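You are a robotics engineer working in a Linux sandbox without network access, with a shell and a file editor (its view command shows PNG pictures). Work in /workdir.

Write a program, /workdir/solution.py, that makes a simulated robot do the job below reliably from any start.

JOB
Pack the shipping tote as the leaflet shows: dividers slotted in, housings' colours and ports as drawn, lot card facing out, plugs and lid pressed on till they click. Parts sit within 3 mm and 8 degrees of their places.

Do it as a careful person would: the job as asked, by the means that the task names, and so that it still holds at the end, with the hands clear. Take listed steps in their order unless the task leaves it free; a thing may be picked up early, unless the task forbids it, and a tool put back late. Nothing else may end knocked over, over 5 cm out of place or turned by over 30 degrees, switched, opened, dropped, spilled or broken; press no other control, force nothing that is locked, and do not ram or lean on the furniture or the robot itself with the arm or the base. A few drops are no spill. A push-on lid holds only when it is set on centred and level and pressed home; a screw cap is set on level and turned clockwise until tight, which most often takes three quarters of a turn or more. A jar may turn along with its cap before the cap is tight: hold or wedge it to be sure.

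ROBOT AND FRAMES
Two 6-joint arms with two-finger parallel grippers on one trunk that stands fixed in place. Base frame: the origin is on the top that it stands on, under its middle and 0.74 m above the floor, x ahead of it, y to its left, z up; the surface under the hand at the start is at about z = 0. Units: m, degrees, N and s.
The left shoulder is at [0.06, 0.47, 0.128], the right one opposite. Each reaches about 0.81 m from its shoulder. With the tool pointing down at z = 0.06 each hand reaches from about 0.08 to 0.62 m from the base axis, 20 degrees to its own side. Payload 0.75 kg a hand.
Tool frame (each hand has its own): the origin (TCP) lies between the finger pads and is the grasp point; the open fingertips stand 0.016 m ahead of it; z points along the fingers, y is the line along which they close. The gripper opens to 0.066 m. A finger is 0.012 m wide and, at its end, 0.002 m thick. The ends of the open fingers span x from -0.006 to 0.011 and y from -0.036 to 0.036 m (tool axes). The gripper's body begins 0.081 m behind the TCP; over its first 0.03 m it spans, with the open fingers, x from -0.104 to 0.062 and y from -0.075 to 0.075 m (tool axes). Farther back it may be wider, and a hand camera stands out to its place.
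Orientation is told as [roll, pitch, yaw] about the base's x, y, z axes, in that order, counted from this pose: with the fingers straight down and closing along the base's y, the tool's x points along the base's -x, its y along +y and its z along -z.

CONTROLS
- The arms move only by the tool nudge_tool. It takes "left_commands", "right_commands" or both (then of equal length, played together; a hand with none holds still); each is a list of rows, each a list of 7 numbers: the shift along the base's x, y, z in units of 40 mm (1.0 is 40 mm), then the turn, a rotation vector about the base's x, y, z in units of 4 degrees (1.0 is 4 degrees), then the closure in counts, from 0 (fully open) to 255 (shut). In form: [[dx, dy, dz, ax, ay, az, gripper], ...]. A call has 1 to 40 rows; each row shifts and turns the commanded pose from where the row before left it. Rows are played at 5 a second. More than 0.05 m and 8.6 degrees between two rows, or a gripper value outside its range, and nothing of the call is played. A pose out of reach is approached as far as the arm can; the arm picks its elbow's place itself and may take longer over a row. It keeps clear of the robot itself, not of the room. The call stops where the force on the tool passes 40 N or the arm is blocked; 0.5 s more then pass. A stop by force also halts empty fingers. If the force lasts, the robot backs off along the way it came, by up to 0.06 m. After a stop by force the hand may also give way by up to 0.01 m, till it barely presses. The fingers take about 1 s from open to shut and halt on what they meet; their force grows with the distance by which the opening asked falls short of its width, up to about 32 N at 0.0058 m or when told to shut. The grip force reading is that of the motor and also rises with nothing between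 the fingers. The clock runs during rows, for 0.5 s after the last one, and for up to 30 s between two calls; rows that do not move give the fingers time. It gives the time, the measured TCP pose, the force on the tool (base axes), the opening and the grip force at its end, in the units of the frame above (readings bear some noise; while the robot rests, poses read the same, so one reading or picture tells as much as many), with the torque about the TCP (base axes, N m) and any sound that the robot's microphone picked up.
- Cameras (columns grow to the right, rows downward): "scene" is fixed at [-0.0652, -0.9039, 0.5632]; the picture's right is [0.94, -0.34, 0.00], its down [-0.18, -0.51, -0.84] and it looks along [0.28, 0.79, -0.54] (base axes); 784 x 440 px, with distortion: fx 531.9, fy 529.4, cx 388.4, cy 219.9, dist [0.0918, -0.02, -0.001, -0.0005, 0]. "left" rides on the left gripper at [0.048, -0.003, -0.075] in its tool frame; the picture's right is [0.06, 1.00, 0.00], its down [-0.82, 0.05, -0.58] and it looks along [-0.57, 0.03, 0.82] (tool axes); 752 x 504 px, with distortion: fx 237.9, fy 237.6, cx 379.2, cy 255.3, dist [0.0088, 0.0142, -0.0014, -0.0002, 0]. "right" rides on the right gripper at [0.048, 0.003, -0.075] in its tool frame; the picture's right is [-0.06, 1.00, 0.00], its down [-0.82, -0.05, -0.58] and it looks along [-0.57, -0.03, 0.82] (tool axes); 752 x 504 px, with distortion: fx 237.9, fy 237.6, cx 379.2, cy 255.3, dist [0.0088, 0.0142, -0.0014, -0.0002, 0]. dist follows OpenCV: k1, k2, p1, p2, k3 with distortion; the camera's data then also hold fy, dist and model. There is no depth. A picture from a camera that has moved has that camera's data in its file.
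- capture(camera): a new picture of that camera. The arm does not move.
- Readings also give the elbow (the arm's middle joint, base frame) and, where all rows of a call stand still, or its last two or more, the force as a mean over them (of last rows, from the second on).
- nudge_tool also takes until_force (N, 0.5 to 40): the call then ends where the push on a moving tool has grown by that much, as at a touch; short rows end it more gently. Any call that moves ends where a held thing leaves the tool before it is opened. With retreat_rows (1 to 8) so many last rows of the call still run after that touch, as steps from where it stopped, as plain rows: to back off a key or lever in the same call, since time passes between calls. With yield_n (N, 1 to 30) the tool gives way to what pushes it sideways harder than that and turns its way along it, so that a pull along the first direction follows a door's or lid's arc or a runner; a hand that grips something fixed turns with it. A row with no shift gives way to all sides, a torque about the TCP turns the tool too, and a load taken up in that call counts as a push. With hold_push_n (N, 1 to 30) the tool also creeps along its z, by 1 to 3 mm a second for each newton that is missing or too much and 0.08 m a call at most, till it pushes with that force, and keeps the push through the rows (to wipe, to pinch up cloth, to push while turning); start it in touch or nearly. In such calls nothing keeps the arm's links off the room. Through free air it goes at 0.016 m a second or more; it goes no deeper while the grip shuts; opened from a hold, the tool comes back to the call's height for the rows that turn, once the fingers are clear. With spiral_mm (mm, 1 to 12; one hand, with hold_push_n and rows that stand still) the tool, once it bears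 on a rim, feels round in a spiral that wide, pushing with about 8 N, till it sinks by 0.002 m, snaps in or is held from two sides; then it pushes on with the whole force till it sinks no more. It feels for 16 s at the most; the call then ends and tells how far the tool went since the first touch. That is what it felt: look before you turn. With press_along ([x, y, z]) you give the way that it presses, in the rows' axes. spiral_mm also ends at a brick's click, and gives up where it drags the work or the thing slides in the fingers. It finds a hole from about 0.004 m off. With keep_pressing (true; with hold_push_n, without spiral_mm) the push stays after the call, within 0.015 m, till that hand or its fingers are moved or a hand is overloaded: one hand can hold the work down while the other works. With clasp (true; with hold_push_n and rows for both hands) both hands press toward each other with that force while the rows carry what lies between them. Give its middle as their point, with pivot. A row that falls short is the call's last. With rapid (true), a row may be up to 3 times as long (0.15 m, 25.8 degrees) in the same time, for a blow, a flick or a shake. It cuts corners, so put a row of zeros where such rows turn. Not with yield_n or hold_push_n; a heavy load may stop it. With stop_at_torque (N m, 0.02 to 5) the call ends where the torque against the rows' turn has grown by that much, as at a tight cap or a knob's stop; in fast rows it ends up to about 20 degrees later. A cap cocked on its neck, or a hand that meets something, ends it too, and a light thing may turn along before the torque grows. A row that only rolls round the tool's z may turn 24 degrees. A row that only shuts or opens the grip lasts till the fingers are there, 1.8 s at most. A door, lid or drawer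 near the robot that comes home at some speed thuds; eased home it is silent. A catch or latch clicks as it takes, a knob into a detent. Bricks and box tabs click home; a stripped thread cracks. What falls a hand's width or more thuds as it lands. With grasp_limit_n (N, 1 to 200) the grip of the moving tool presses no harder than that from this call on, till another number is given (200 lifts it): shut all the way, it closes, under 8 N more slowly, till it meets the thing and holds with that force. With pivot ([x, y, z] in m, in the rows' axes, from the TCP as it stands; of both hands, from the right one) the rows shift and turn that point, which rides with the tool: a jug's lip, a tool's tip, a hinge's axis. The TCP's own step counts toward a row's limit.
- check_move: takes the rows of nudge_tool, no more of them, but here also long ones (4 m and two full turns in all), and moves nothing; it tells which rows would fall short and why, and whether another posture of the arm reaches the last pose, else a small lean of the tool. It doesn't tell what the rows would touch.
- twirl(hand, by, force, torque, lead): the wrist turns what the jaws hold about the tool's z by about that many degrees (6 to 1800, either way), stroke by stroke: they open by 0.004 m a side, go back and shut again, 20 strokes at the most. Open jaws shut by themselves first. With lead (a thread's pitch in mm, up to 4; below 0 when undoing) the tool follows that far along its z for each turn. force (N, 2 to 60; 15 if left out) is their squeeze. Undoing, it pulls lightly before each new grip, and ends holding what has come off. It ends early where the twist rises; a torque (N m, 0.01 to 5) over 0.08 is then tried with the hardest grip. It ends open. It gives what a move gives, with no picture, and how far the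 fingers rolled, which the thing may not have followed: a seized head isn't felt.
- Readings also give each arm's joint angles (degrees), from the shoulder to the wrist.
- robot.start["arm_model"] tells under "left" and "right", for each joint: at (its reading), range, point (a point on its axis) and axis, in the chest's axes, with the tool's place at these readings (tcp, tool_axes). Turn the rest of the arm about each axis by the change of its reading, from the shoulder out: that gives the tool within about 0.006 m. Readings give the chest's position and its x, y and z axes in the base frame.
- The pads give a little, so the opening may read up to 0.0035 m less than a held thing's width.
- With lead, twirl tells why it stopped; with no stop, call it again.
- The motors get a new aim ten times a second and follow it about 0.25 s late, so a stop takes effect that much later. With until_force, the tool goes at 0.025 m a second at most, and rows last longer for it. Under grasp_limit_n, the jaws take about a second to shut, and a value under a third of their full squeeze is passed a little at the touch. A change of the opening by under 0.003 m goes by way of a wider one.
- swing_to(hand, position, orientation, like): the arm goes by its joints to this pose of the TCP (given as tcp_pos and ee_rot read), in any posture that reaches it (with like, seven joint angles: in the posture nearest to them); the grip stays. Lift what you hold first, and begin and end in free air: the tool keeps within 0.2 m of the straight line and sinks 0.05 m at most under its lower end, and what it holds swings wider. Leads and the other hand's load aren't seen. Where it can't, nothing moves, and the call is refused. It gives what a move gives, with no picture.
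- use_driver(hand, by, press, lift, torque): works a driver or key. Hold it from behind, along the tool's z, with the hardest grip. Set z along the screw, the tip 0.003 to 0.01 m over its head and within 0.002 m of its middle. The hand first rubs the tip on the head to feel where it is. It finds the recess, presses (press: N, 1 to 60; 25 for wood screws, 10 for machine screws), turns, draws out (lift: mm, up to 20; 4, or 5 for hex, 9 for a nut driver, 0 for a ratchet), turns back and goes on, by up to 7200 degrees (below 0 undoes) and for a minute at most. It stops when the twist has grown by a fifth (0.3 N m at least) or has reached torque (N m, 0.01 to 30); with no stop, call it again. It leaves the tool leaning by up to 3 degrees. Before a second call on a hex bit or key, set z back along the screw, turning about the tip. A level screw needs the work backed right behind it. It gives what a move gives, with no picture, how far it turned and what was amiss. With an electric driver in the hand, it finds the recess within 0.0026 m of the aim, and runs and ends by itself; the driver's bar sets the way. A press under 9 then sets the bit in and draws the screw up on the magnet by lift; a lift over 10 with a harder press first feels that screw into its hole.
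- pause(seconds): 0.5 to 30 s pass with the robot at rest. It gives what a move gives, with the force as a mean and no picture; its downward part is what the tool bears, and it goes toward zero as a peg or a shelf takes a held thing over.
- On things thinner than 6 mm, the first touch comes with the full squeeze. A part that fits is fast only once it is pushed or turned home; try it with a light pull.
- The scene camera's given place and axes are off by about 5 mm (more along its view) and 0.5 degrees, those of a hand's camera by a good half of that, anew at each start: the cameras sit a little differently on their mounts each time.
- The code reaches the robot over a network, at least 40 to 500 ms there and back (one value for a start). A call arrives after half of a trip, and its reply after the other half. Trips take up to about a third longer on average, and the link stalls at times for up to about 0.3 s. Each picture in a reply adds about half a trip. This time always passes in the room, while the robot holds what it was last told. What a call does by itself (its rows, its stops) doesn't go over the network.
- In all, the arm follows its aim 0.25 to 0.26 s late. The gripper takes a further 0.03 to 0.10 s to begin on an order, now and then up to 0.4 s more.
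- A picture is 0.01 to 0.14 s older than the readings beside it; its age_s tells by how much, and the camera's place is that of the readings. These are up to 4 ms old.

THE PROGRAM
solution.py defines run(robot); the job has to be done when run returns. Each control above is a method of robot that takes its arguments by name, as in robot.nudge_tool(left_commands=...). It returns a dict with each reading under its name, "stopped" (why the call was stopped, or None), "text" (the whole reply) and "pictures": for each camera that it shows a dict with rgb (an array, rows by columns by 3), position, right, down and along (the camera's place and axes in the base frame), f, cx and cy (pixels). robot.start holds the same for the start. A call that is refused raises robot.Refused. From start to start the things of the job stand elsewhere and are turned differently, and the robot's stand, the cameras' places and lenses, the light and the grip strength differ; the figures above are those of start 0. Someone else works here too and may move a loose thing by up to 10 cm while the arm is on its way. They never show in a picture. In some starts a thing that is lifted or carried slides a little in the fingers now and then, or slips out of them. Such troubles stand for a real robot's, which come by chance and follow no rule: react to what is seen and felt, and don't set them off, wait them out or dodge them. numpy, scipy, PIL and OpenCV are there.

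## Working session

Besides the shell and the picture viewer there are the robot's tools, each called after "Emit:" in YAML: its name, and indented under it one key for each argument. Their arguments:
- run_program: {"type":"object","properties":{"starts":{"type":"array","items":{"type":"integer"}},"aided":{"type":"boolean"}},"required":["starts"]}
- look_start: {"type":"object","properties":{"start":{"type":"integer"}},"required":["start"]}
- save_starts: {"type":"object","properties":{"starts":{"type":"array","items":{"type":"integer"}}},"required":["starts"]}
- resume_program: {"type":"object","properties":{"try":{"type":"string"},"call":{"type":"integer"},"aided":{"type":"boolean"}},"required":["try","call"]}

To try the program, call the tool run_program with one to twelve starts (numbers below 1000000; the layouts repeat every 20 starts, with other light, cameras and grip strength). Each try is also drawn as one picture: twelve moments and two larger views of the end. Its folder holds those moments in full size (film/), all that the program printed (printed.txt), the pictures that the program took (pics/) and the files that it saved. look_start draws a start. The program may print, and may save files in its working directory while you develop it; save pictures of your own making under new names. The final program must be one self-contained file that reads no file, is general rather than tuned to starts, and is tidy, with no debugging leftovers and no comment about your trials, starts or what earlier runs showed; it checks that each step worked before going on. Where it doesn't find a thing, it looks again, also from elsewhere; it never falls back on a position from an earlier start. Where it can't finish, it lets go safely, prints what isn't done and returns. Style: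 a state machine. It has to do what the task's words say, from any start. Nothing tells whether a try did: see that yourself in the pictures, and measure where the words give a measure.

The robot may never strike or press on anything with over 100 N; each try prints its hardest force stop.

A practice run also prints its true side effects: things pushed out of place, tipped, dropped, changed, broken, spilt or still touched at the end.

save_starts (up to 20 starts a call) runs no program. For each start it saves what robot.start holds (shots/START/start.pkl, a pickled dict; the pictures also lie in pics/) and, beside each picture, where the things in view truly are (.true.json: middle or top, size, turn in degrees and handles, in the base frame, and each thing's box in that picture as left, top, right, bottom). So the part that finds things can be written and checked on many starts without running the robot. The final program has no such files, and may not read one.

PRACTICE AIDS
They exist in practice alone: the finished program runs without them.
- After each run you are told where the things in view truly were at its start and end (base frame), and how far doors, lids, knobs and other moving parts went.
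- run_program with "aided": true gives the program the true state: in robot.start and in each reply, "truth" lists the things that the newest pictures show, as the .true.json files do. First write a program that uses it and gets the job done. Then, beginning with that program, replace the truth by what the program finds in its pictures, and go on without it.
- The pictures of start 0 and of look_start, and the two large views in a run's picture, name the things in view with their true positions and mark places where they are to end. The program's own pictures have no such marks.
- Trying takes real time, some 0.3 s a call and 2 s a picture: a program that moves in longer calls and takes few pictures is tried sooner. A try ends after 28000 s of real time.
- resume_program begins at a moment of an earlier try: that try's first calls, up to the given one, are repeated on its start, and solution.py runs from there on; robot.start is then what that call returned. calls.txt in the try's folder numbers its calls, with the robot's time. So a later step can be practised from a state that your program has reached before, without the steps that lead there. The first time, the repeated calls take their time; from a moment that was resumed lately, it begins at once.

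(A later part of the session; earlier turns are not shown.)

```bash
cd /workdir && cat > ev <<'E'
#!/bin/bash
# ev run... : compact story
for r in "$@"; do echo "== $r"; python3 - $r <<'P'
import sys,re
o=[]
for l in open('/workdir/runs/%s/log.txt'%sys.argv[1]):
    w=l.split()
    if 'CHOOSE' in l: o.append('\n%s %s %s%s c%s l%s%s%s:'%(w[0],w[2],w[3][:4],'L' if ' left ' in l else 'R',w[w.index('cost')+1],w[w.index('lean')+1],' RELAY'*('RELAY' in l),' FALLEN'*('FALLEN' in l)))
    elif 'SEAT' in l: o.append('S' if 'SEAT True' in l else 's%s'%w[0])
    elif 'CHECK' in l: o.append('ok' if 'CHECK True' in l else 'BAD%s'%w[0])
    elif 'PRINT' in l: o.append('[%s %s]'%(w[0],' '.join(w[2:])[:48]))
    elif 'EXAMINE' in l: o.append('EX%s%s'%(w[0],'-' if 'False' in l else '+'))
    elif 'NOTE' in l: o.append('<%s>'%' '.join(w[:1]+w[2:]))
    elif 'FAIL' in l and w[1] in('held','measure','packed'): o.append(w[1][0]+'!'+w[0])
    elif 'Traceback' in l or 'Error' in l: o.append(l)
s=' '.join(o)
s=re.sub(r'\n(\d+) t=\d+ (....[LR]) c\S+ l\d+: S ok',r' \2',s)
print(s.replace('  ',' '))
P
done
E
chmod +x ev; ./ev 016_start{0,1,2,3,5,6}
```

```text
== 016_start0

50 t=85 longL c0.0 l0: s78 s95 h!98 s110 s126 [126 insert: the long divider does not go in] s149 s163 S ok 
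179 t=354 shorL c0.0 l0: s205 S ok 
222 t=421 shorL c0.1 l0: s244 s260 S ok purpR 
302 t=563 purpL c1.5 l0: s322 S ok 
337 t=619 purpR c2.4 l15 RELAY: purpL oranR oranR 
436 t=771 oranR c5.8 l15: [439 pick: the right arm fell short] 
441 t=782 oranR c5.7 l15: [445 pick: the right arm fell short] 
448 t=793 oranR c5.8 l15: [457 pick: the right arm fell short] [459 Not done: orange housing, plug, plug, plug, plug]
== 016_start1
 longL 
82 t=140 shorL c0.1 l0: s107 s118 s128 s144 [144 insert: the short divider does not go in] s161 s178 s192 s207 [207 insert: the short divider does not go in] s226 s242 s259 s272 [272 insert: the short divider does not go in] s291 S ok 
307 t=683 shorL c0.1 l0: [319 insert: the short divider slipped out of the fin] [323 No short divider can be brought to its place.] [324 Not done: short divider, purple housing, purple ]
== 016_start2

50 t=76 longL c0.0 l0: [57 pick: the long divider slipped out of the finger] longL 
89 t=134 shorL c0.1 l0: s118 S ok 
132 t=198 shorL c0.1 l0: [144 insert: the short divider slipped out of the fin] [148 No short divider can be brought to its place.] [149 Not done: short divider, purple housing, purple ]
== 016_start3

56 t=84 longL c0.1 l0: s84 s102 s117 S ok 
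132 t=227 shorL c0.1 l0: s158 s175 h!177 [178 insert: the tote is not where it was] [213 recover: the tote is not in sight] [247 recover: the tote is not in sight] [281 recover: the tote is not in sight] [282 Not done: short divider, short divider, purple h]
== 016_start5

52 t=76 longL c0.0 l0: s73 S ok shorL shorL 
149 t=214 purpR c1.3 l0: s168 S ok 
182 t=257 purpR c2.2 l0: s203 S ok 
217 t=305 purpR c4.5 l15: s238 S ok oranL oranR 
302 t=446 oranR c6.4 l30: [317 insert: the tote is not where it was] oranL 
353 t=530 plugR c0.0 l0: s375 p!377 S ok plugR 
418 t=615 plugR c0.3 l0: m!422 plugR plugR plugR 
505 t=754 plugR c9.9 l60 RELAY FALLEN: 
517 t=773 plugR c9.9 l60 RELAY FALLEN: 
528 t=786 plugR c9.9 l60 RELAY FALLEN: 
540 t=800 plugR c9.9 l60 RELAY FALLEN: 
553 t=816 plugR c9.9 l60 RELAY FALLEN: [564 set_down: there is no way to a free place] [565 Not done: plug, lot card, lid]
== 016_start6
 longL 
75 t=113 shorL c0.0 l0: s102 s117 s133 s146 [146 insert: the short divider does not go in] s170 s184 s198 s214 [214 insert: the short divider does not go in] s235 s248 s262 s276 [276 insert: the short divider does not go in] s300 s311 s326 s342 [342 insert: the short divider does not go in] [345 Not done: short divider, short divider, purple h]
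```

```bash
cd /workdir && cat > lt <<'E'
#!/usr/bin/env python3
# lt run from to names... : log with truth
import sys,re;sys.path.insert(0,'/workdir/dev')
from rp import *
run,a,b=sys.argv[1],int(sys.argv[2]),int(sys.argv[3]);L=recs(run);last=''
for l in open(f'/workdir/runs/{run}/log.txt'):
    w=l.split()
    if w and w[0].isdigit() and a<=int(w[0])<=b and (w[1]!='tote' or 'FAIL' in l):
        t=truth(L,int(w[0]),*sys.argv[4:]).replace('shipping','T').replace(' t0 z[ 0 50]','')
        s=l.strip().replace("'press_along': [0, 0, -1]",'').replace('hold_push_n','push')+('  ## '+t if t!=last else '');last=t
        print(re.sub(r' +',' ',s).replace('[ ','[').replace(' ]',']')[:210])
E
chmod +x lt; ./lt 016_start0 62 95 long ship; ./lt 016_start6 88 103 short long ship
```

```text
62 held right 0.88 72 [1.6 -0.5 1.5 -0.7 1.4 0.6] ## T [234 33 25] y-97 | long [240 31 82] y-97 t2 z[62 102]
63 held left 0.96 122 [-0.2 -0.8 9.8 0.5 3.9 -0.3]
64 at [0.9 2.2 48.7 0. 0. 0.5] F [1.9 -3.6 -0.2] w1.8 ## T [234 33 25] y-97 | long [244 32 65] y-96 t4 z[41 89]
65 held right 0.97 69 [1. -0.4 -8.3 -0.2 -4. 0.]
66 held left 0.95 122 [-1.5 0.2 8.6 -0.1 3.9 -0.]
67 at [0.5 1.9 48.7 -0.3 -0.5 0.1] F [1.2 -0.6 1.6] w1.8 ## T [234 33 25] y-97 | long [244 31 65] y-97 t5 z[41 90]
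68 at [1. -1.7 46.5 -0.3 -0.1 -0.2] F [-0.2 0.5 0.3] w1.8 ## T [234 33 25] y-97 | long [240 31 63] y-97 t4 z[39 87]
69 at [0.7 -0.8 45.8 0.1 0.1 -0.2] F [-0.2 2.1 0.] w1.8 ## T [234 33 25] y-97 | long [241 31 62] y-97 t4 z[39 86]
70 at [0.3 0.3 45.1 0.3 0.4 -0.2] F [-0.5 0. 0.3] w1.8 ## T [234 33 25] y-97 | long [242 31 62] y-97 t4 z[39 85]
71 at [1.8 -0.4 45.2 -0.4 -0.1 13.9] F [-0.3 0.7 0.5] w1.8 ## T [225 34 25] y-93 | long [242 30 62] y-83 t4 z[38 86]
72 at [1.4 -0.6 45.1 -0.4 0.1 13.5] F [-1.6 2.1 0.1] w1.8 ## T [225 34 25] y-93 | long [241 30 62] y-83 t4 z[38 85]
73 at [1.2 -0.7 40.8 -0.5 0.3 13.1] F [-0.1 0.8 3.8] w1.8 ## T [225 34 25] y-93 | long [241 31 57] y-84 t4 z[33 82]
74 at [0.6 -1. 35.1 -0.8 0.9 13.2] F [-0.6 1. 3.5] w1.8 ## T [225 34 25] y-93 | long [241 31 52] y-84 t7 z[21 82]
75 at [-0.9 0.4 33.1 -0. 1.3 1.4] F [-0.8 1.9 1.9] w1.8 ## T [226 37 25] y-102 | long [242 32 50] y-95 t8 z[18 82]
76 at [-0.4 0.4 32.6 0.1 1.3 -0.8] F [0.3 2. 2.4] w1.8 ## T [228 36 25] y-104 | long [242 31 49] y-97 t9 z[17 82]
77 at [1.1 1.4 28.7 0.4 1.2 -1.4] F [-0.3 0.6 7.2] w1.8 {'push': 6, } ## T [229 35 25] y-104 | long [243 30 45] y-98 t11 z[9 82]
78 at [1.1 1.3 28.7 0.3 1.2 -1.4] F [0. 1.3 3.] w1.8
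78 SEAT False {'feel': False}
79 at [0.1 -0.2 42.6 -0.2 0.2 -0.8] F [-0.3 0.3 -1.1] w1.8 ## T [229 35 25] y-104 | long [241 31 59] y-98 t12 z[21 97]
80 held right 1.00 61 [4.6 -0.2 -7.7 -0.1 -11.6 0.2]
81 held left 0.96 133 [-0.4 0.4 6.7 0.2 3.2 -0.2] ## T [229 35 25] y-104 | long [241 31 60] y-98 t12 z[21 98]
82 at [2.1 -1.5 47.5 0.2 -2.7 1.9] F [-2.6 2.3 -0.9] w1.8 ## T [230 35 25] y-105 | long [235 32 65] y-103 t6 z[38 93]
83 at [1.3 -0.3 46.1 0.6 -1.3 0.9] F [-2. 3. -1.5] w1.8 ## T [232 35 25] y-106 | long [237 32 64] y-104 t5 z[39 89]
84 at [1.6 0.9 46. 0.7 -1. 0.2] F [-1.2 3. -0.2] w1.8 ## T [233 35 25] y-106 | long [238 32 64] y-104 t5 z[39 89]
85 at [1.9 3.1 46.7 1.9 -1.2 13.3] F [-0.2 0.8 0.1] w1.8 ## T [233 35 25] y-106 | long [240 31 64] y-92 t5 z[39 90]
86 at [1.8 3. 46.5 1.9 -1. 14.3] F [-0.6 2.4 -0.5] w1.8 ## T [233 35 25] y-106 | long [240 31 64] y-91 t5 z[39 89]
87 at [0.3 2.3 38.6 1.6 -0.1 14.2] F [-0.7 2. 0.2] w1.8 ## T [233 35 25] y-106 | long [239 32 56] y-91 t4 z[33 79]
88 at [0.9 2.8 37.4 1.6 -0.3 14.3] F [0. 0.1 0.8] w1.8 ## T [233 35 25] y-106 | long [239 31 55] y-91 t4 z[32 79]
89 at [-0.4 1.8 33.4 1.3 0.4 14.3] F [-0.5 2.4 -0.1] w1.8 ## T [233 35 25] y-106 | long [239 33 51] y-91 t4 z[29 73]
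90 at [-1.4 1.5 31.9 0.1 0.7 0.5] F [-0.4 3.5 0.6] w1.8 ## T [231 36 25] y-107 | long [239 34 50] y-104 t3 z[29 71]
91 at [-1.2 1.5 31.9 0. 0.6 0.] F [-1.3 0.1 0.7] w1.8 ## T [230 36 25] y-108 | long [239 34 50] y-104 t3 z[29 71]
92 at [1.8 2.9 7.3 0.4 -0.2 -0.7] F [-0.2 -0.2 4.5] w1.8 {'push': 6, } ## T [231 34 25] y-109 | long [239 31 25] y-105 t1 z[9 41]
93 TEXT ['the left tool went since the first touch: [0.0003, 0.0009, -0.0001]'] ## T [232 34 25] y-111 | long [240 32 25] y-107 t1 z[9 41]
93 at [0.6 2.6 7.2 0. 0.3 -1.9] F [-0.8 1.9 1.8] w1.8 {'push': 6, , 'spiral_mm': 3}
94 at [0.9 3.7 7. 0.2 0.1 -1.5] F [-1.6 0.9 7.1] w1.8 {'push': 6, } ## T [232 34 25] y-111 | long [240 32 25] y-106 t1 z[9 41]
95 at [0.5 4.3 7.2 0.2 0.1 -1.4] F [-0.8 0.7 0.3] w1.8 ## T [232 34 25] y-111 | long [241 32 25] y-106 t1 z[9 41]
95 SEAT False {'feel': True}
88 at [-0.8 -1.3 57.5 -0.9 0.9 -0.4] F [-2.2 2.8 -0.3] w1.7 ## T [270 28 25] y-100 | long [275 26 25] y-102 t0 z[9 41] | short [181 302 21] y-76 t0 z[5 37] | short [284 65 83] y-10 t1 z[66 100]
90 held right 1.00 44 [0.5 0.2 0.8 0.2 -0.4 -0.3]
91 held left 0.87 45 [1.1 -0.1 -0.5 -0. -0.1 0.3]
92 at [0.1 -0.5 47. 0. 0.2 0.2] F [2.8 -3.3 -1.1] w1.7 ## T [270 28 25] y-100 | long [275 26 25] y-102 t0 z[9 41] | short [181 302 21] y-76 t0 z[5 37] | short [284 64 72] y-10 t0 z[56 88]
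93 held right 1.00 43 [-0.4 0.1 0.8 -0.1 0. -0.]
94 held left 0.84 38 [0. -0.1 -0.4 0.1 -0.2 0.]
95 at [0.9 0.7 45.7 0.3 -0.2 0.2] F [0.4 -0.8 0.4] w1.7 ## T [270 28 25] y-100 | long [275 26 25] y-102 t0 z[9 41] | short [181 302 21] y-76 t0 z[5 37] | short [286 63 70] y-10 t0 z[53 86]
96 at [-8.4 2.6 45. 0.1 0. -22.3] F [-0.3 0.4 0.8] w1.7 ## T [270 28 25] y-100 | long [275 26 25] y-102 t0 z[9 41] | short [181 302 21] y-76 t0 z[5 37] | short [289 72 69] y-32 t0 z[53 85]
97 at [-8.6 2. 45.1 -0.1 0.1 -21.5] F [-2.6 2.9 -1.5] w1.7
98 at [-9. 2. 39. -0.6 0.5 -21.3] F [0.1 -0.3 0.4] w1.7 ## T [270 28 25] y-100 | long [275 26 25] y-102 t0 z[9 41] | short [181 302 21] y-76 t0 z[5 37] | short [289 72 63] y-31 t1 z[46 80]
99 at [-9.2 1.5 34.7 -1. 0.6 -21.3] F [-0.8 -0.2 0.1] w1.7 ## T [270 28 25] y-100 | long [275 26 25] y-102 t0 z[9 41] | short [181 302 21] y-76 t0 z[5 37] | short [288 73 59] y-31 t1 z[42 76]
100 at [-1.1 -0.3 33.5 -0.7 1.1 -0.] F [0.1 -0.3 -0.2] w1.7 ## T [272 34 25] y-99 | long [277 32 25] y-100 t0 z[9 41] | short [181 302 21] y-76 t0 z[5 37] | short [285 65 57] y-10 t1 z[41 74]
101 at [-0.1 1.2 32.8 -0.5 0.7 0.4] F [-0.8 1.5 6.1] w1.7 {'push': 6, } ## T [272 34 25] y-99 | long [277 32 25] y-100 t0 z[9 41] | short [181 302 21] y-76 t0 z[5 37] | short [287 64 57] y-10 t1 z[40 74]
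102 at [-0.3 1. 33.1 -0.5 0.9 0.8] F [-0.2 1.8 -1.7] w1.7 ## T [272 34 25] y-99 | long [277 32 25] y-100 t0 z[9 41] | short [181 302 21] y-76 t0 z[5 37] | short [286 64 57] y-9 t1 z[40 74]
102 SEAT False {'feel': False}
103 at [-0.5 -0. 45.1 -0.4 0.4 0.3] F [0.4 -1.3 -1.7] w1.7 ## T [272 34 25] y-99 | long [277 32 25] y-100 t0 z[9 41] | short [181 302 21] y-76 t0 z[5 37] | short [285 65 69] y-10 t1 z[52 86]
```

```bash
cd /workdir && sed -i 's/^def truth(L,n,\*names):/def truth(L,n,*names,ymax=0.2):/; s/if any(x in t\[.name.\] for x in names))/if any(x in t["name"] for x in names) and t["centre"][1]<ymax)/' dev/rp.py; ./lt 016_start6 62 74 long ship; ./lt 016_start1 96 107 short long ship; ./lt 016_start5 160 178 ship;  ./lg 016_start0 436 445
```

```text
62 at [0.3 0.4 46.9 0.1 -0.1 0.1] F [1.5 -3.4 -0.8] w1.7 ## T [268 27 25] y-102 | long [277 26 70] y-102 t1 z[53 88]
63 held right 0.97 62 [0.3 0.6 -0.6 0. -0.2 -0.3]
64 held left 0.99 75 [-0.2 -0.2 -0.2 0.5 -0. 0.3]
65 at [0.1 0.4 46.7 0.9 -0.2 -14.] F [1.1 -1.7 -0.6] w1.7 ## T [268 27 25] y-102 | long [276 26 71] y-116 t2 z[54 88]
66 at [-0.4 -0.6 38.6 0.1 0.4 -14.] F [-0.8 0.2 -0.1] w1.7 ## T [268 27 25] y-102 | long [275 27 63] y-116 t1 z[47 79]
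67 at [-1.9 -1.8 33.6 -0.4 0.9 -14.] F [-0.2 0.8 -0.1] w1.7 ## T [268 27 25] y-102 | long [275 28 58] y-116 t1 z[41 75]
68 at [-1.8 -2.4 32.3 -0.6 1.1 -0.5] F [0. -0.1 0.4] w1.7 ## T [269 29 25] y-101 | long [274 28 57] y-102 t1 z[39 74]
69 at [-1.5 -2.6 32.2 -0.5 1.1 -0.] F [-0.9 0.2 0.3] w1.7 ## T [269 29 25] y-101 | long [274 28 56] y-102 t1 z[39 74]
70 at [-0.3 -0.8 0.8 -0.3 0.8 0.2] F [-0.3 -0.1 2.3] w1.7 {'push': 6, } ## T [270 28 25] y-100 | long [275 26 25] y-102 t0 z[9 41]
71 at [-0.3 -0.8 1.3 -0.3 0.8 0.2] F [-1.7 2.4 0.3] w1.7 ## T [270 28 25] y-100 | long [275 26 26] y-102 t0 z[9 42]
71 SEAT True {'feel': False}
96 held right 1.00 48 [19.2 1.2 -2.9 0.1 0.1 0.8] ## T [286 75 25] y120 | long [279 71 25] y-60 t0 z[9 41] | short [242 93 79] y-150 t2 z[62 96]
97 held left 0.97 72 [0.1 -1.3 -0.7 -0.3 0.3 -0.7]
98 at [-1.6 -0.6 50.8 0.2 0.1 -0.1] F [1. -3.2 0.4] w1.7 ## T [286 75 25] y120 | long [279 71 25] y-60 t0 z[9 41] | short [261 102 77] y-150 t1 z[61 93]
99 held right 0.92 44 [0.2 0.3 0.6 -0. 0.1 0.2]
100 held left 0.99 69 [0. -0.3 -0.1 0.1 0.1 -0.2] ## T [286 75 25] y120 | long [279 71 25] y-60 t0 z[9 41] | short [261 103 77] y-150 t1 z[61 93]
101 at [-1.1 0.1 46.9 0. 0.8 -0.1] F [1.8 -3.4 -0.5] w1.7 ## T [286 75 25] y120 | long [279 71 25] y-60 t0 z[9 41] | short [260 103 72] y-150 t1 z[56 88]
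102 at [-0.9 -0.8 46.4 0.1 0.9 22.2] F [1.4 -2.5 0.] w1.7 ## T [286 75 25] y120 | long [279 71 25] y-60 t0 z[9 41] | short [261 104 72] y-128 t1 z[55 88]
103 at [2. -1.2 34.4 -0.3 -0.6 22.1] F [-1.3 0.6 0.7] w1.7 ## T [286 75 25] y120 | long [279 71 25] y-60 t0 z[9 41] | short [260 107 60] y-128 t0 z[43 76]
104 at [2.3 -0.4 33.1 0.1 -0.8 -0.6] F [-0.8 -0.3 0.2] w1.7 ## T [286 75 25] y120 | long [279 71 25] y-60 t0 z[9 41] | short [259 106 58] y-151 t0 z[42 74]
105 at [3. -0.4 33.1 0.1 -1. -0.1] F [-1. 1.4 -0.7] w1.7 ## T [286 75 25] y120 | long [279 71 25] y-60 t0 z[9 41] | short [259 107 58] y-150 t1 z[42 74]
106 at [-0.6 -0.2 9.7 0.2 -0.2 -0.] F [-0.5 -0.2 5.7] w1.7 {'push': 6, } ## T [286 75 25] y120 | long [279 71 25] y-60 t0 z[9 41] | short [260 104 35] y-150 t0 z[19 52]
107 at [-0.6 -0.4 9.7 0.1 -0.2 0.1] F [-1.1 1.6 1.7] w1.7
107 SEAT False {'feel': False}
160 at [1.5 2.8 60.5 1. -0. -0.2] F [0.5 0.5 0.2] w27.0 ## T [283 68 25] y94
161 held right 0.88 112 [-0.7 0.1 1.1 0.1 0.9 0.1]
162 at [-1.9 -3.4 12.3 -0.3 0.1 0.] F [-0.8 1.1 -0.2] w27.0
163 held right 0.97 96 [-0. -0.1 0.1 0. -0.1 -0.1]
164 at [-0. -2.2 10.7 0. -0.4 -0.3] F [0.2 0.1 0.] w27.0
165 at [0.3 -0.5 8. 0.4 -0.5 0.] F [-0.7 -1.3 0.7] w27.0
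166 at [0.4 1. 5. 0.8 -0.3 0.1] F [-1.3 -2.4 4.3] w27.0
167 at [0.5 1. 4.6 0.8 -0.3 0.1] F [-1.1 -2.2 7.6] w27.0
168 at [0.7 1.1 4.6 0.9 -0.3 0.1] F [-1.9 -3.3 12.5] w27.0
168 SEAT False {'feel': False}
169 at [-1.2 1.5 5.6 0.3 0.7 -0.1] F [0.5 -0.3 -2.] w27.0
170 held right 0.95 96 [-0.1 -0. 0. 0. 0.2 0.]
171 at [0.2 0.6 5.7 0.1 0.6 -0.] F [0.1 -0.2 -2.2] w27.0
172 at [0.7 0.2 5.9 -0.3 0.1 -0.1] F [1.7 4. -1.3] w27.0
173 at [0.4 0.2 8.2 -0.4 -0.1 -0.1] F [1. 3.7 -1.3] w27.0
174 at [0.4 0. 8.5 -0.4 -0.1 0.] F [1.4 1.2 -1.7] w27.0
175 at [-0.6 -1.2 4.3 -0.6 0.3 0.2] F [-0.4 -1.4 0.1] w27.0
176 at [-0.9 -1.3 1.1 -0.5 0.6 0.1] F [0.9 -0.4 0.6] w27.0
177 at [0.6 -1.9 0.1 -0.7 0.1 0.2] F [0. -1.9 8.6] w27.0 {'push': 6, } ## T [283 69 25] y94
178 at [0.6 -2.1 0.2 -0.7 0.1 0.1] F [-1.7 -1.9 3.2] w27.0
178 SEAT True {'feel': True}
436 tote right 0.96 258 [-0.8 -1.8 0. 0. 0. 0.1]
436 packed 0.93 82 [-0.7 0.3 1.1 -0.1 0.6 -0.2] 
436 CHECK True [-0.7 0.3 1.1 -0.1 0.6 -0.2]
436 CHOOSE t=771 oran(222,-502,10 y99) [-76. -33.] right cost 5.8 lean 15 
438 measure right 0.95 73 [ 0.5 -0.7 0.5 -0. 0. 0.3] 
439 TEXT ["right hand out of reach, approached as far as the arm can: row 2 (row 2: the arm would meet the robot's body; short by 0.015 m and 0.0 degr
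439 PRINT pick: the right arm fell short
441 tote left 1.00 388 [-0.1 0.4 -0.7 -0. 0.1 0. ]
441 CHOOSE t=782 oran(222,-502,11 y100) [-76. -33.] right cost 5.7 lean 15 
444 measure right 0.96 74 [ 0.4 0.2 0.1 -0. 0. -0. ] 
445 TEXT ["right hand out of reach, approached as far as the arm can: row 1 (row 1: the arm would meet the robot's body; short by 0.01 m and 1.0 degre
445 PRINT pick: the right arm fell short
```

```bash
cd /workdir && ./lg 016_start5 418 424; ./lg 016_start5 502 528 220; python3 - <<'E'
import sys;sys.path.insert(0,'dev')
from rp import *
L=recs('016_start5')
for n in (418,420,421,422,505,509,510,511,512,513,514,515,516,517): print(n,[ (t['centre'],t['tilt']) for t in L[n][2]['truth'] if 'plug' in t['name'] and t['centre'][1]<-0.06])
E
```

```text
418 tote right 0.89 262 [ 0.4 -0.1 0.3 -0. -0. -0. ]
418 packed 0.69 29 [ 0.7 -0.8 -0. 0.2 -0.5 0.1] 
418 CHECK True [ 0.7 -0.8 -0. 0.2 -0.5 0.1]
418 CHOOSE t=615 plug(338,-141,11 y96) [-13. 33.] right cost 0.3 lean 0 
420 measure right 0.98 42 [ 0.5 0.6 -0. -0. -0.1 0.3] 
422 measure right 0.00 0 [0. 0. 0. 0. 0. 0.] FAIL
422 CHOOSE t=619 plug(496,-384,11 y176) [-13. 33.] right cost 1.1 lean 0 
424 measure right 1.00 43 [-0.1 -0.8 -0.1 -0.1 -0.1 0.3] 
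503 tote right 1.00 323 [ 1.7 -0.5 -0.3 0. -0.1 -0.2]
503 packed 0.92 36 [ 0.5 -0.7 0.2 0.2 1.1 0.1] 
503 CHECK True [ 0.5 -0.7 0.2 0.2 1.1 0.1]
505 tote right 0.95 206 [0.1 1.1 0. 0.1 0. 0. ]
505 remember plug(245,-176,5 y21 FALLEN) 
505 CHOOSE t=754 plug(245,-176,5 y21 FALLEN) [ 63. -33.] right cost 9.9 lean 60 RELAY
507 measure right 0.98 51 [-0.6 -2.1 -0.6 -0. 0. -0.1] 
509 measure right 0.95 56 [-0.7 -0. 0.3 0.2 -0.2 -0.1] 
515 TEXT ['stops so far: 1, the hardest at 50 N', 'stopped in row 1 (right hand): the force on the tool passed its limit at 50 N (the readings are from after the stop); the commanded pose is now the measured one']
515 grip 30.0
516 TEXT ['stops so far: 1, the hardest at 50 N']
517 TEXT ['stops so far: 1, the hardest at 50 N']
517 CHOOSE t=773 plug(245,-174,7 y24 FALLEN) [ 63. -33.] right cost 9.9 lean 60 RELAY
518 TEXT ['stops so far: 1, the hardest at 50 N']
519 measure right 0.88 46 [-0.6 -0.3 -0.5 -1.7 0. -0.1] 
520 TEXT ['stops so far: 1, the hardest at 50 N']
521 measure right 0.94 51 [ 0.1 0.1 0.1 -0.2 -0.2 -0. ] 
522 TEXT ['stops so far: 1, the hardest at 50 N']
523 TEXT ['stops so far: 1, the hardest at 50 N']
524 TEXT ['stops so far: 1, the hardest at 50 N']
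525 TEXT ['stops so far: 1, the hardest at 50 N']
526 TEXT ['stops so far: 2, the hardest at 50 N', 'stopped in row 1 (right hand): the force on the tool passed its limit at 40 N (the readings are from after the stop); the commanded pose is now the measured one']
526 grip 18.1
527 TEXT ['stops so far: 2, the hardest at 50 N']
528 TEXT ['stops so far: 2, the hardest at 50 N']
528 CHOOSE t=786 plug(245,-174,7 y27 FALLEN) [ 63. -33.] right cost 9.9 lean 60 RELAY
418 [([0.498, -0.382, 0.011], 0), ([0.11, -0.345, 0.011], 0), ([0.454, -0.353, 0.011], 0)]
420 [([0.498, -0.382, 0.011], 0), ([0.11, -0.345, 0.011], 0), ([0.454, -0.353, 0.011], 0)]
421 [([0.498, -0.382, 0.011], 0), ([0.11, -0.345, 0.011], 0), ([0.454, -0.353, 0.011], 0)]
422 [([0.498, -0.382, 0.011], 0), ([0.11, -0.345, 0.011], 0), ([0.454, -0.353, 0.011], 0)]
505 []
509 []
510 []
511 []
512 []
513 []
514 []
515 []
516 []
517 []
```

```bash
cd /workdir && rm -f v/m.png; sed -i "s/'left joints','right joints'))\]/'left joints','right joints','stops so far'))]/" dev/wrap.py; python3 - <<'E'
import sys;sys.path.insert(0,'dev')
from rp import *
run='016_start5'
L=recs(run)
m=load(f'runs/{run}/solution.py');m.KEEP=lambda n:n in(422,509,521)
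p=replay(m,run,509);a=p.leg.arm
np.set_printoptions(precision=1,suppress=True)
for n in range(509,518):
    r=L[n][2]
    if 'right_tcp_pos' in r:
        a._read(r);print(n,a.tool[:3,3]*1e3,'low %.1f'%(m.apply(a.tool,m.finger_points(a.opening))[:,2].min()*1e3),'body %.1f'%(m.apply(a.tool,m.HAND_POINTS)[:,2].min()*1e3),a.force,a.opening*1e3,r['right_wrist_torque'],len(L[n][1].get('right_commands',[])))
print(a.tool)
mont([show(m,m.VIEWS[422]),show(m,m.VIEWS[509],[p.part])],2,'v/m.png')
# when did the plug fall
last=None
for n,l in enumerate(L):
    for t in l[2].get('truth',[]):
        if 'plug' in t['name'] and abs(t['centre'][0]-.22)<.05 and abs(t['centre'][1]+.18)<.04 and (t['centre'],t['tilt'])!=last: last=(t['centre'],t['tilt']);print(n,last)
E
```

```text
510 [ 233.3 -179.6   36. ] low 22.1 body 46.9 [-0.6 -1.   1.7] 30.0 [-0.06, -0.04, -0.09] 3
511 [ 233.1 -181.    16.9] low 2.9 body 28.3 [-3.2 -2.2 13.8] 30.3 [-0.19, -0.19, -0.17] 5
512 [ 233.1 -180.9   16.9] low 2.9 body 28.3 [ -8.1 -10.5  20.4] 30.3 [-0.24, -0.02, -0.12] 3
513 [ 232.9 -180.2   16.8] low 2.8 body 26.9 [-11.6 -14.7  24.3] 31.4 [-0.57, -0.1, -0.4] 3
514 [ 233.2 -179.2   16.6] low 2.7 body 25.4 [-13.8 -18.2  28.3] 31.8 [-0.72, -0.19, -0.47] 3
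515 [ 235.6 -182.9   17. ] low 3.1 body 25.9 [1.9 0.4 2.7] 30.0 [0.09, -0.04, 0.0] 2
516 [ 235.6 -183.    17. ] low 3.0 body 26.1 [ 0.8 -0.4  1.6] 30.0 [0.08, -0.02, 0.01] 2
517 [ 235.5 -184.3   71.3] low 57.3 body 80.5 [ 0.4 -0.2 -3.2] 30.0 [0.05, -0.01, 0.08] 6
[[ 0.8  0.4  0.5  0.2]
 [ 0.3 -0.9  0.2 -0.2]
 [ 0.6  0.  -0.8  0.1]
 [ 0.   0.   0.   1. ]]
0 ([0.195, -0.189, 0.011], 0)
401 ([0.194, -0.189, 0.011], 1)
402 ([0.194, -0.189, 0.066], 3)
```

View /workdir/v/m.png

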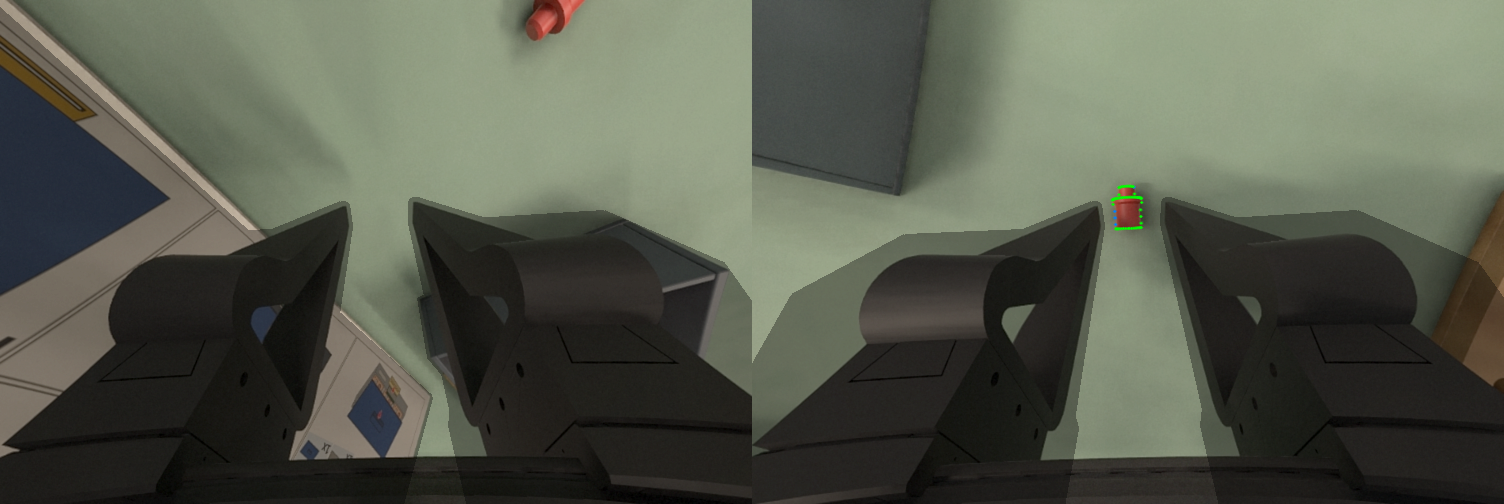

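```bash
cd /workdir && python3 - <<'E'
from ed import *
sub('50','''        self.clicks = 0
''','''        self.clicks = 0
        self.mishaps = []
''',
'''    def posture(self, pose):''','''    @property
    def touches(self):
        """Whether the tool pushes down harder than the shoulder's friction would explain."""
        return self.force[2] * length(self.tool[:2, 3] - self.shoulder[:2]) > 1.7

    def posture(self, pose):''',
'''    def allows(self, q):
        return bool((q > self.LOW).all() and (q < self.HIGH).all())
''','''    def mishaps_near(self, q):
        return sum(abs(q - posture).max() < 10 * DEG for posture in self.mishaps)

    def allows(self, q):
        return bool((q > self.LOW).all() and (q < self.HIGH).all()) and self.mishaps_near(q) < 2
''',
'''            if reply["stopped"]:
                self.aim = self.q - self.SAG
''','''            stopped = reply["stopped"] or "out of reach" in reply["text"] and "it fell short"
            if stopped:
                self.aim = self.q - self.SAG
''',
'''            if reply["stopped"]:
                return reply["stopped"]
''','''            if stopped:
                return stopped
''',
'''        if stopped:
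            raise Trouble(f"the {self.name} arm was stopped''','''        if stopped:
            self.mishaps.append(last)
            raise Trouble(f"the {self.name} arm was stopped''',
'''        if length((forward(self.shoulder, self.q) - forward(self.shoulder, last))[:3, 3]) > 0.03:
            raise Trouble(f"the {self.name} arm fell short")
''','',
'''        """Works a point of the tool to its goal, within these tolerances."""
        for _ in range(tries):
            miss = self.miss(goal, point)
''','''        """Works a point of the tool to its goal, within these tolerances, or to a touch."""
        for _ in range(tries):
            miss = self.miss(goal, point)
            if self.touches and miss[2] < 0:
                return
''',
'''    def roll_to(self, angle):''','''    def touch_down(self, depth):
        """Dips by up to this depth, and stays in light touch with what it meets."""
        floor = self.tool[2, 3] - depth
        for _ in range(6):
            if not self.touches and self.tool[2, 3] > floor + 0.5 * MM:
                self.dip(min(self.tool[2, 3] - floor, 2 * MM))
        if self.touches:
            self.ease(self.force[2] - 2)

    def roll_to(self, angle):''')
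sub('80','''max(1 - finger_room / 0.005, 0) * 2)''','''max(1 - finger_room / 0.005, 0) * 2 + 4 * arm.mishaps_near(low))''')
sub('88','shift(z=0.009), 0.041, 6','shift(z=0.009), 0.032, 6','0.009), 0.041, 6','0.009), 0.032, 6',
'''        if viewer is not arm:
            doubt = doubt + spread(0.6, 0.3)
        slid = doubt + into @ spread((4, 0.3, 4), (0.5, 10, 0.5)) @ into.T
        screens = self.scene.tote_solids() + self.scene.screens(viewer, loads=False)
        fit = match(view, held, doubt, screens, search=False)
        if not fit.good(0.9):
''','''        if viewer is not arm:
            doubt = doubt + spread(0.6, 0.3)
        edge_on = held.shape.colour & WHITE and abs(apply(inverse(held.pose), view.eye)[1]) < 0.02
        unseen = np.array([1, 0, 1, 0, 1, 0]) * (0.99 if edge_on else 0)
        screens = self.scene.tote_solids() + self.scene.screens(viewer, loads=False)
        fit = match(view, held, doubt * np.outer(1 - unseen, 1 - unseen), screens, search=False)
        if not (fit.good(0.9) or edge_on):
            slid = doubt + into @ spread((6, 0.3, 4), (0.5, 10, 0.5)) @ into.T
''',
'''            arm.held.pose, arm.held.doubt = inverse(arm.tool) @ fit.pose, fit.covariance
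''','''            arm.held.pose = inverse(arm.tool) @ fit.pose
            arm.held.doubt = fit.covariance + doubt * np.outer(unseen, unseen)
''',
'''            arm.grip(opened)
''','''            arm.mishaps.append(arm.q)
            arm.grip(opened)
''',
'''height=MM, tries=3)
''','''height=MM, tries=3)
        arm.touch_down(4 * MM if part.corners[:, 2].max() < 6 * MM else 0)
''',
'''        for attempt in range(4):
            arm.move(raised(self.goal(leg, place), place.entry + 0.007), 0.06)
            self.sight(arm, viewers, place)
            self.scene.calibration.tote_touched()
            if self.seat(arm, self.goal(leg, place), place, feel=attempt > 0):
''','''        for attempt in range(5):
            lift = place.entry + (0.016 if place.skew else 0.007)
            arm.move(raised(self.goal(leg, place), lift), 0.06)
            self.sight(arm, viewers, place)
            if place.skew:
                self.pass_rim(arm, raised(self.goal(leg, place), place.entry), place.skew)
                self.sight(arm, viewers, place)
            if self.seat(arm, self.goal(leg, place), place, feel=attempt > 1):
''')
cut('88','    def seat(','    def release(','''    def pass_rim(self, arm, goal, skew):
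        """Takes a divider, turned aside, down between the walls to just above a pose."""
        foot = arm.held.pose[:3, 3]
        self.scene.calibration.tote_touched()
        arm.settle(arm.undipped(raised(goal, 0.007), 0.007), foot, 1.2 * MM, 2.5 * MM)
        straight = arm.q[5]
        arm.roll_to(self.planner.freer_roll(arm, skew))
        for aim in (5.5, 7, 7):
            height = -arm.miss(goal, foot)[2]
            if height > 7.5 * MM:
                arm.dip(max(height - aim * MM, MM))
        arm.roll_to(straight)

    def seat(self, arm, goal, place, feel):
        """Dips the part into its place, feeling round if asked to; tells if it is home."""
        foot, clicks = arm.held.pose[:3, 3], arm.clicks

        def height():
            return -arm.miss(goal, foot)[2]

        def home():
            return arm.clicks > clicks if place.clicks else height() < 0.4 * place.entry

        def entered():
            return height() < place.entry - 2.5 * MM or home()

        self.scene.calibration.tote_touched()
        arm.settle(arm.undipped(raised(goal, place.entry), 3.5 * MM), foot, twist=0.5 * DEG)
        for _ in range(3):
            if not entered() and arm.force[2] < 6:
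                arm.dip(min(height() - place.entry + 3.5 * MM, 6 * MM))
        if feel and not entered():
            arm.press(place.push, spiral_mm=3)
        if entered():
            arm.press(3 if home() else place.push, height())
        seated = home()
        arm.ease(max(arm.force[2], 0))
        return seated

''')
sub('50','''    def dip(self, depth):''','''    def undipped(self, goal, depth):
        """The pose from which a dip of this depth leads to a goal."""
        return self.calibration.tool(self.name, self.dipped(self.posture(goal), -depth))

    def dip(self, depth):''')
E
cat > dev/x6.py <<'E'
def main(robot):
    p=G['p']=Packer(robot);p.prepare()
    for arm,xy in ((p.scene.arms[1],(0.3,-0.45)),(p.scene.arms[0],(0.37,0.25))):
        for lean in (0,35,-35,50,-50):
            pose=standing(*xy,bearing(arm,xy)+np.pi/2)@turn_y(lean*DEG)@DOWNWARD@shift(*-FINGERTIP)
            if not p.planner.travel(arm,raised(pose,0.06)): log('no',lean);continue
            arm.asked_opening=0.03
            arm.move(raised(pose,0.012+abs(lean)*0.00008),0.05);o=[]
            for k in range(14):
                arm.dip(0.0015);o.append('%.1f/%.0f'%(apply(arm.tool,FINGERTIP)[2]*1e3,arm.force[2]))
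                if arm.force[2]>8: break
            log('NOTE',arm.name,lean,*o[-5:],'low %.1f'%(apply(arm.tool,finger_points(arm.opening))[:,2].min()*1e3))
            arm.move(raised(pose,0.07))
E
python3 build.py dev/wrap.py dev/x4.py dev/x6.py
```

```text
(no output)
```

Emit:
run_program:
  starts: [5,25]
  aided: true

```text
start 5: the program ran to its end; ended at 235 s after 154 calls; force stops 0; side effects: none; picture: runs/017_start5/film.png
truly, at the start (base frame, m): shipping tote middle [0.282, 0.068, 0.025], turned 94.0 degrees; long divider middle [0.254, 0.35, 0.021], turned -72.0 degrees; short divider middle [0.222, 0.34, 0.021], turned -72.0 degrees; short divider middle [0.19, 0.33, 0.021], turned -72.0 degrees; lot card middle [0.157, 0.319, 0.025], turned -72.0 degrees; valve housing middle [0.227, -0.259, 0.011], turned -20.0 degrees; valve housing middle [0.167, -0.129, 0.011], turned 59.0 degrees; valve housing middle [0.118, -0.244, 0.011], turned 35.0 degrees; valve housing middle [0.141, 0.104, 0.011], turned 105.0 degrees; valve housing middle [0.242, -0.125, 0.011], turned 79.0 degrees; valve housing middle [0.053, -0.162, 0.011], turned 23.0 degrees; port plug middle [0.195, -0.189, 0.011], turned 175.0 degrees; port plug middle [0.498, -0.382, 0.011], turned -166.0 degrees; port plug middle [0.454, -0.353, 0.011], turned -64.0 degrees; port plug middle [0.338, -0.243, 0.011], turned -156.0 degrees; port plug middle [0.338, -0.14, 0.011], turned -68.0 degrees
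truly, at the end (base frame, m): shipping tote middle [0.282, 0.069, 0.025], turned 94.0 degrees; long divider middle [0.254, 0.35, 0.021], turned -72.0 degrees; short divider middle [0.222, 0.34, 0.021], turned -72.0 degrees; short divider middle [0.19, 0.33, 0.021], turned -72.0 degrees; lot card middle [0.157, 0.319, 0.025], turned -72.0 degrees; valve housing middle [0.227, -0.259, 0.011], turned -20.0 degrees; valve housing middle [0.167, -0.129, 0.011], turned 59.0 degrees; valve housing middle [0.118, -0.244, 0.011], turned 35.0 degrees; valve housing middle [0.141, 0.104, 0.011], turned 105.0 degrees; valve housing middle [0.242, -0.125, 0.011], turned 79.0 degrees; valve housing middle [0.053, -0.162, 0.011], turned 23.0 degrees; port plug middle [0.498, -0.382, 0.011], turned -166.0 degrees; port plug middle [0.11, -0.345, 0.011], turned -2.0 degrees; port plug middle [0.454, -0.353, 0.011], turned -64.0 degrees; port plug middle [0.338, -0.243, 0.011], turned -156.0 degrees; port plug middle [0.338, -0.14, 0.011], turned -68.0 degrees

start 25: the program ran to its end; ended at 229 s after 147 calls; force stops 0; side effects: none; picture: runs/017_start25/film.png
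truly, at the start (base frame, m): shipping tote middle [0.282, 0.068, 0.025], turned 94.0 degrees; long divider middle [0.254, 0.35, 0.021], turned -72.0 degrees; short divider middle [0.222, 0.34, 0.021], turned -72.0 degrees; short divider middle [0.19, 0.33, 0.021], turned -72.0 degrees; lot card middle [0.157, 0.319, 0.025], turned -72.0 degrees; valve housing middle [0.227, -0.259, 0.011], turned -20.0 degrees; valve housing middle [0.167, -0.129, 0.011], turned 59.0 degrees; valve housing middle [0.118, -0.244, 0.011], turned 35.0 degrees; valve housing middle [0.141, 0.104, 0.011], turned 105.0 degrees; valve housing middle [0.242, -0.125, 0.011], turned 79.0 degrees; valve housing middle [0.053, -0.162, 0.011], turned 23.0 degrees; port plug middle [0.195, -0.189, 0.011], turned 175.0 degrees; port plug middle [0.498, -0.382, 0.011], turned -166.0 degrees; port plug middle [0.11, -0.345, 0.011], turned -2.0 degrees; port plug middle [0.454, -0.353, 0.011], turned -64.0 degrees; port plug middle [0.338, -0.243, 0.011], turned -156.0 degrees
truly, at the end (base frame, m): shipping tote middle [0.282, 0.068, 0.025], turned 94.0 degrees; long divider middle [0.254, 0.35, 0.021], turned -72.0 degrees; short divider middle [0.222, 0.34, 0.021], turned -72.0 degrees; short divider middle [0.19, 0.33, 0.021], turned -72.0 degrees; lot card middle [0.157, 0.319, 0.025], turned -72.0 degrees; valve housing middle [0.227, -0.259, 0.011], turned -20.0 degrees; valve housing middle [0.167, -0.129, 0.011], turned 59.0 degrees; valve housing middle [0.118, -0.244, 0.011], turned 35.0 degrees; valve housing middle [0.141, 0.104, 0.011], turned 105.0 degrees; valve housing middle [0.242, -0.125, 0.011], turned 79.0 degrees; valve housing middle [0.053, -0.162, 0.011], turned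 23.0 degrees; port plug middle [0.195, -0.189, 0.011], turned 175.0 degrees; port plug middle [0.498, -0.382, 0.011], turned -166.0 degrees; port plug middle [0.11, -0.345, 0.011], turned -2.0 degrees; port plug middle [0.454, -0.353, 0.011], turned -64.0 degrees; port plug middle [0.338, -0.243, 0.011], turned -156.0 degrees
```

```bash
cd /workdir && grep -hE "NOTE| no |Error|PRINT" runs/017_*/log.txt
```

```text
 59 NOTE right 0 5.9/1 4.7/-0 3.7/2 2.4/5 2.4/10 low 1.9
 69 NOTE right 35 10.3/2 9.3/1 7.4/0 6.2/2 5.7/8 low 2.3
 77 NOTE right -35 9.2/1 7.3/1 5.5/0 5.0/3 5.0/8 low 1.2
 84 NOTE right 50 15.3/1 15.0/2 14.1/7 14.1/16 low 10.2
 95 NOTE right -50 8.7/1 7.5/1 6.1/1 5.7/4 5.6/9 low 0.9
106 NOTE left 0 4.8/1 3.7/1 2.3/0 2.2/6 2.2/9 low 1.6
118 NOTE left 35 7.3/0 5.9/2 5.9/4 5.9/7 5.8/12 low 2.5
129 NOTE left -35 6.9/1 6.2/2 5.6/4 5.6/7 5.6/10 low 2.1
133 NOTE left 50 20.6/16 low 16.8
146 NOTE left -50 8.1/0 7.4/2 6.3/4 6.2/5 6.2/9 low 1.7
 60 NOTE right 0 6.4/1 3.7/0 1.9/1 1.8/5 1.7/12 low 1.0
 72 NOTE right 35 8.3/1 7.5/0 6.5/1 5.2/4 5.1/10 low 1.5
 84 NOTE right -35 8.7/1 6.2/1 5.7/1 3.9/6 3.7/11 low -0.1
 90 NOTE right 50 15.6/-0 13.1/1 12.9/8 low 9.1
103 NOTE right -50 8.0/0 7.5/1 5.4/1 4.6/5 4.6/8 low -0.4
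113 NOTE left 0 5.5/1 3.4/1 2.4/2 2.2/4 2.2/8 low 1.8
125 NOTE left 35 6.6/0 6.2/-0 6.1/4 6.1/5 6.0/10 low 2.7
136 NOTE left -35 8.0/1 7.0/2 5.4/3 5.4/5 5.3/9 low 1.8
140 NOTE left 50 21.8/16 low 18.0
153 NOTE left -50 7.5/0 6.5/1 6.3/5 6.3/6 6.3/10 low 1.9
```

```bash
cd /workdir && rm -f v/m.png; python3 - <<'E'
import sys;sys.path.insert(0,'dev')
from rp import *
ims=[]
for run,n in (('016_start6',63),('016_start6',93)):
    m=load(f'runs/{run}/solution.py');m.KEEP=lambda k:k==n
    p=replay(m,run,n);v=m.VIEWS[n];a=p.leg.arm;h=a.held.within(a.tool)
    X,Z=np.meshgrid(np.arange(-65,65,.125),np.arange(36,-4,-.125))
    px=v.project(m.apply(h.pose,np.stack([X,0*X,Z],-1)*1e-3)).astype(np.float32)
    im=cv2.remap(np.ascontiguousarray(v.rgb[:,:,::-1]),px,None,cv2.INTER_CUBIC)
    for x in range(-60,61,10): im[:12,int((x+65)*8)]=(0,0,255)
    for z in (0,16,32): im[int((36-z)*8),::8]=(0,0,255)
    ims.append(im)
mont(ims,1,'v/m.png')
E
```

```text
(no output)
```

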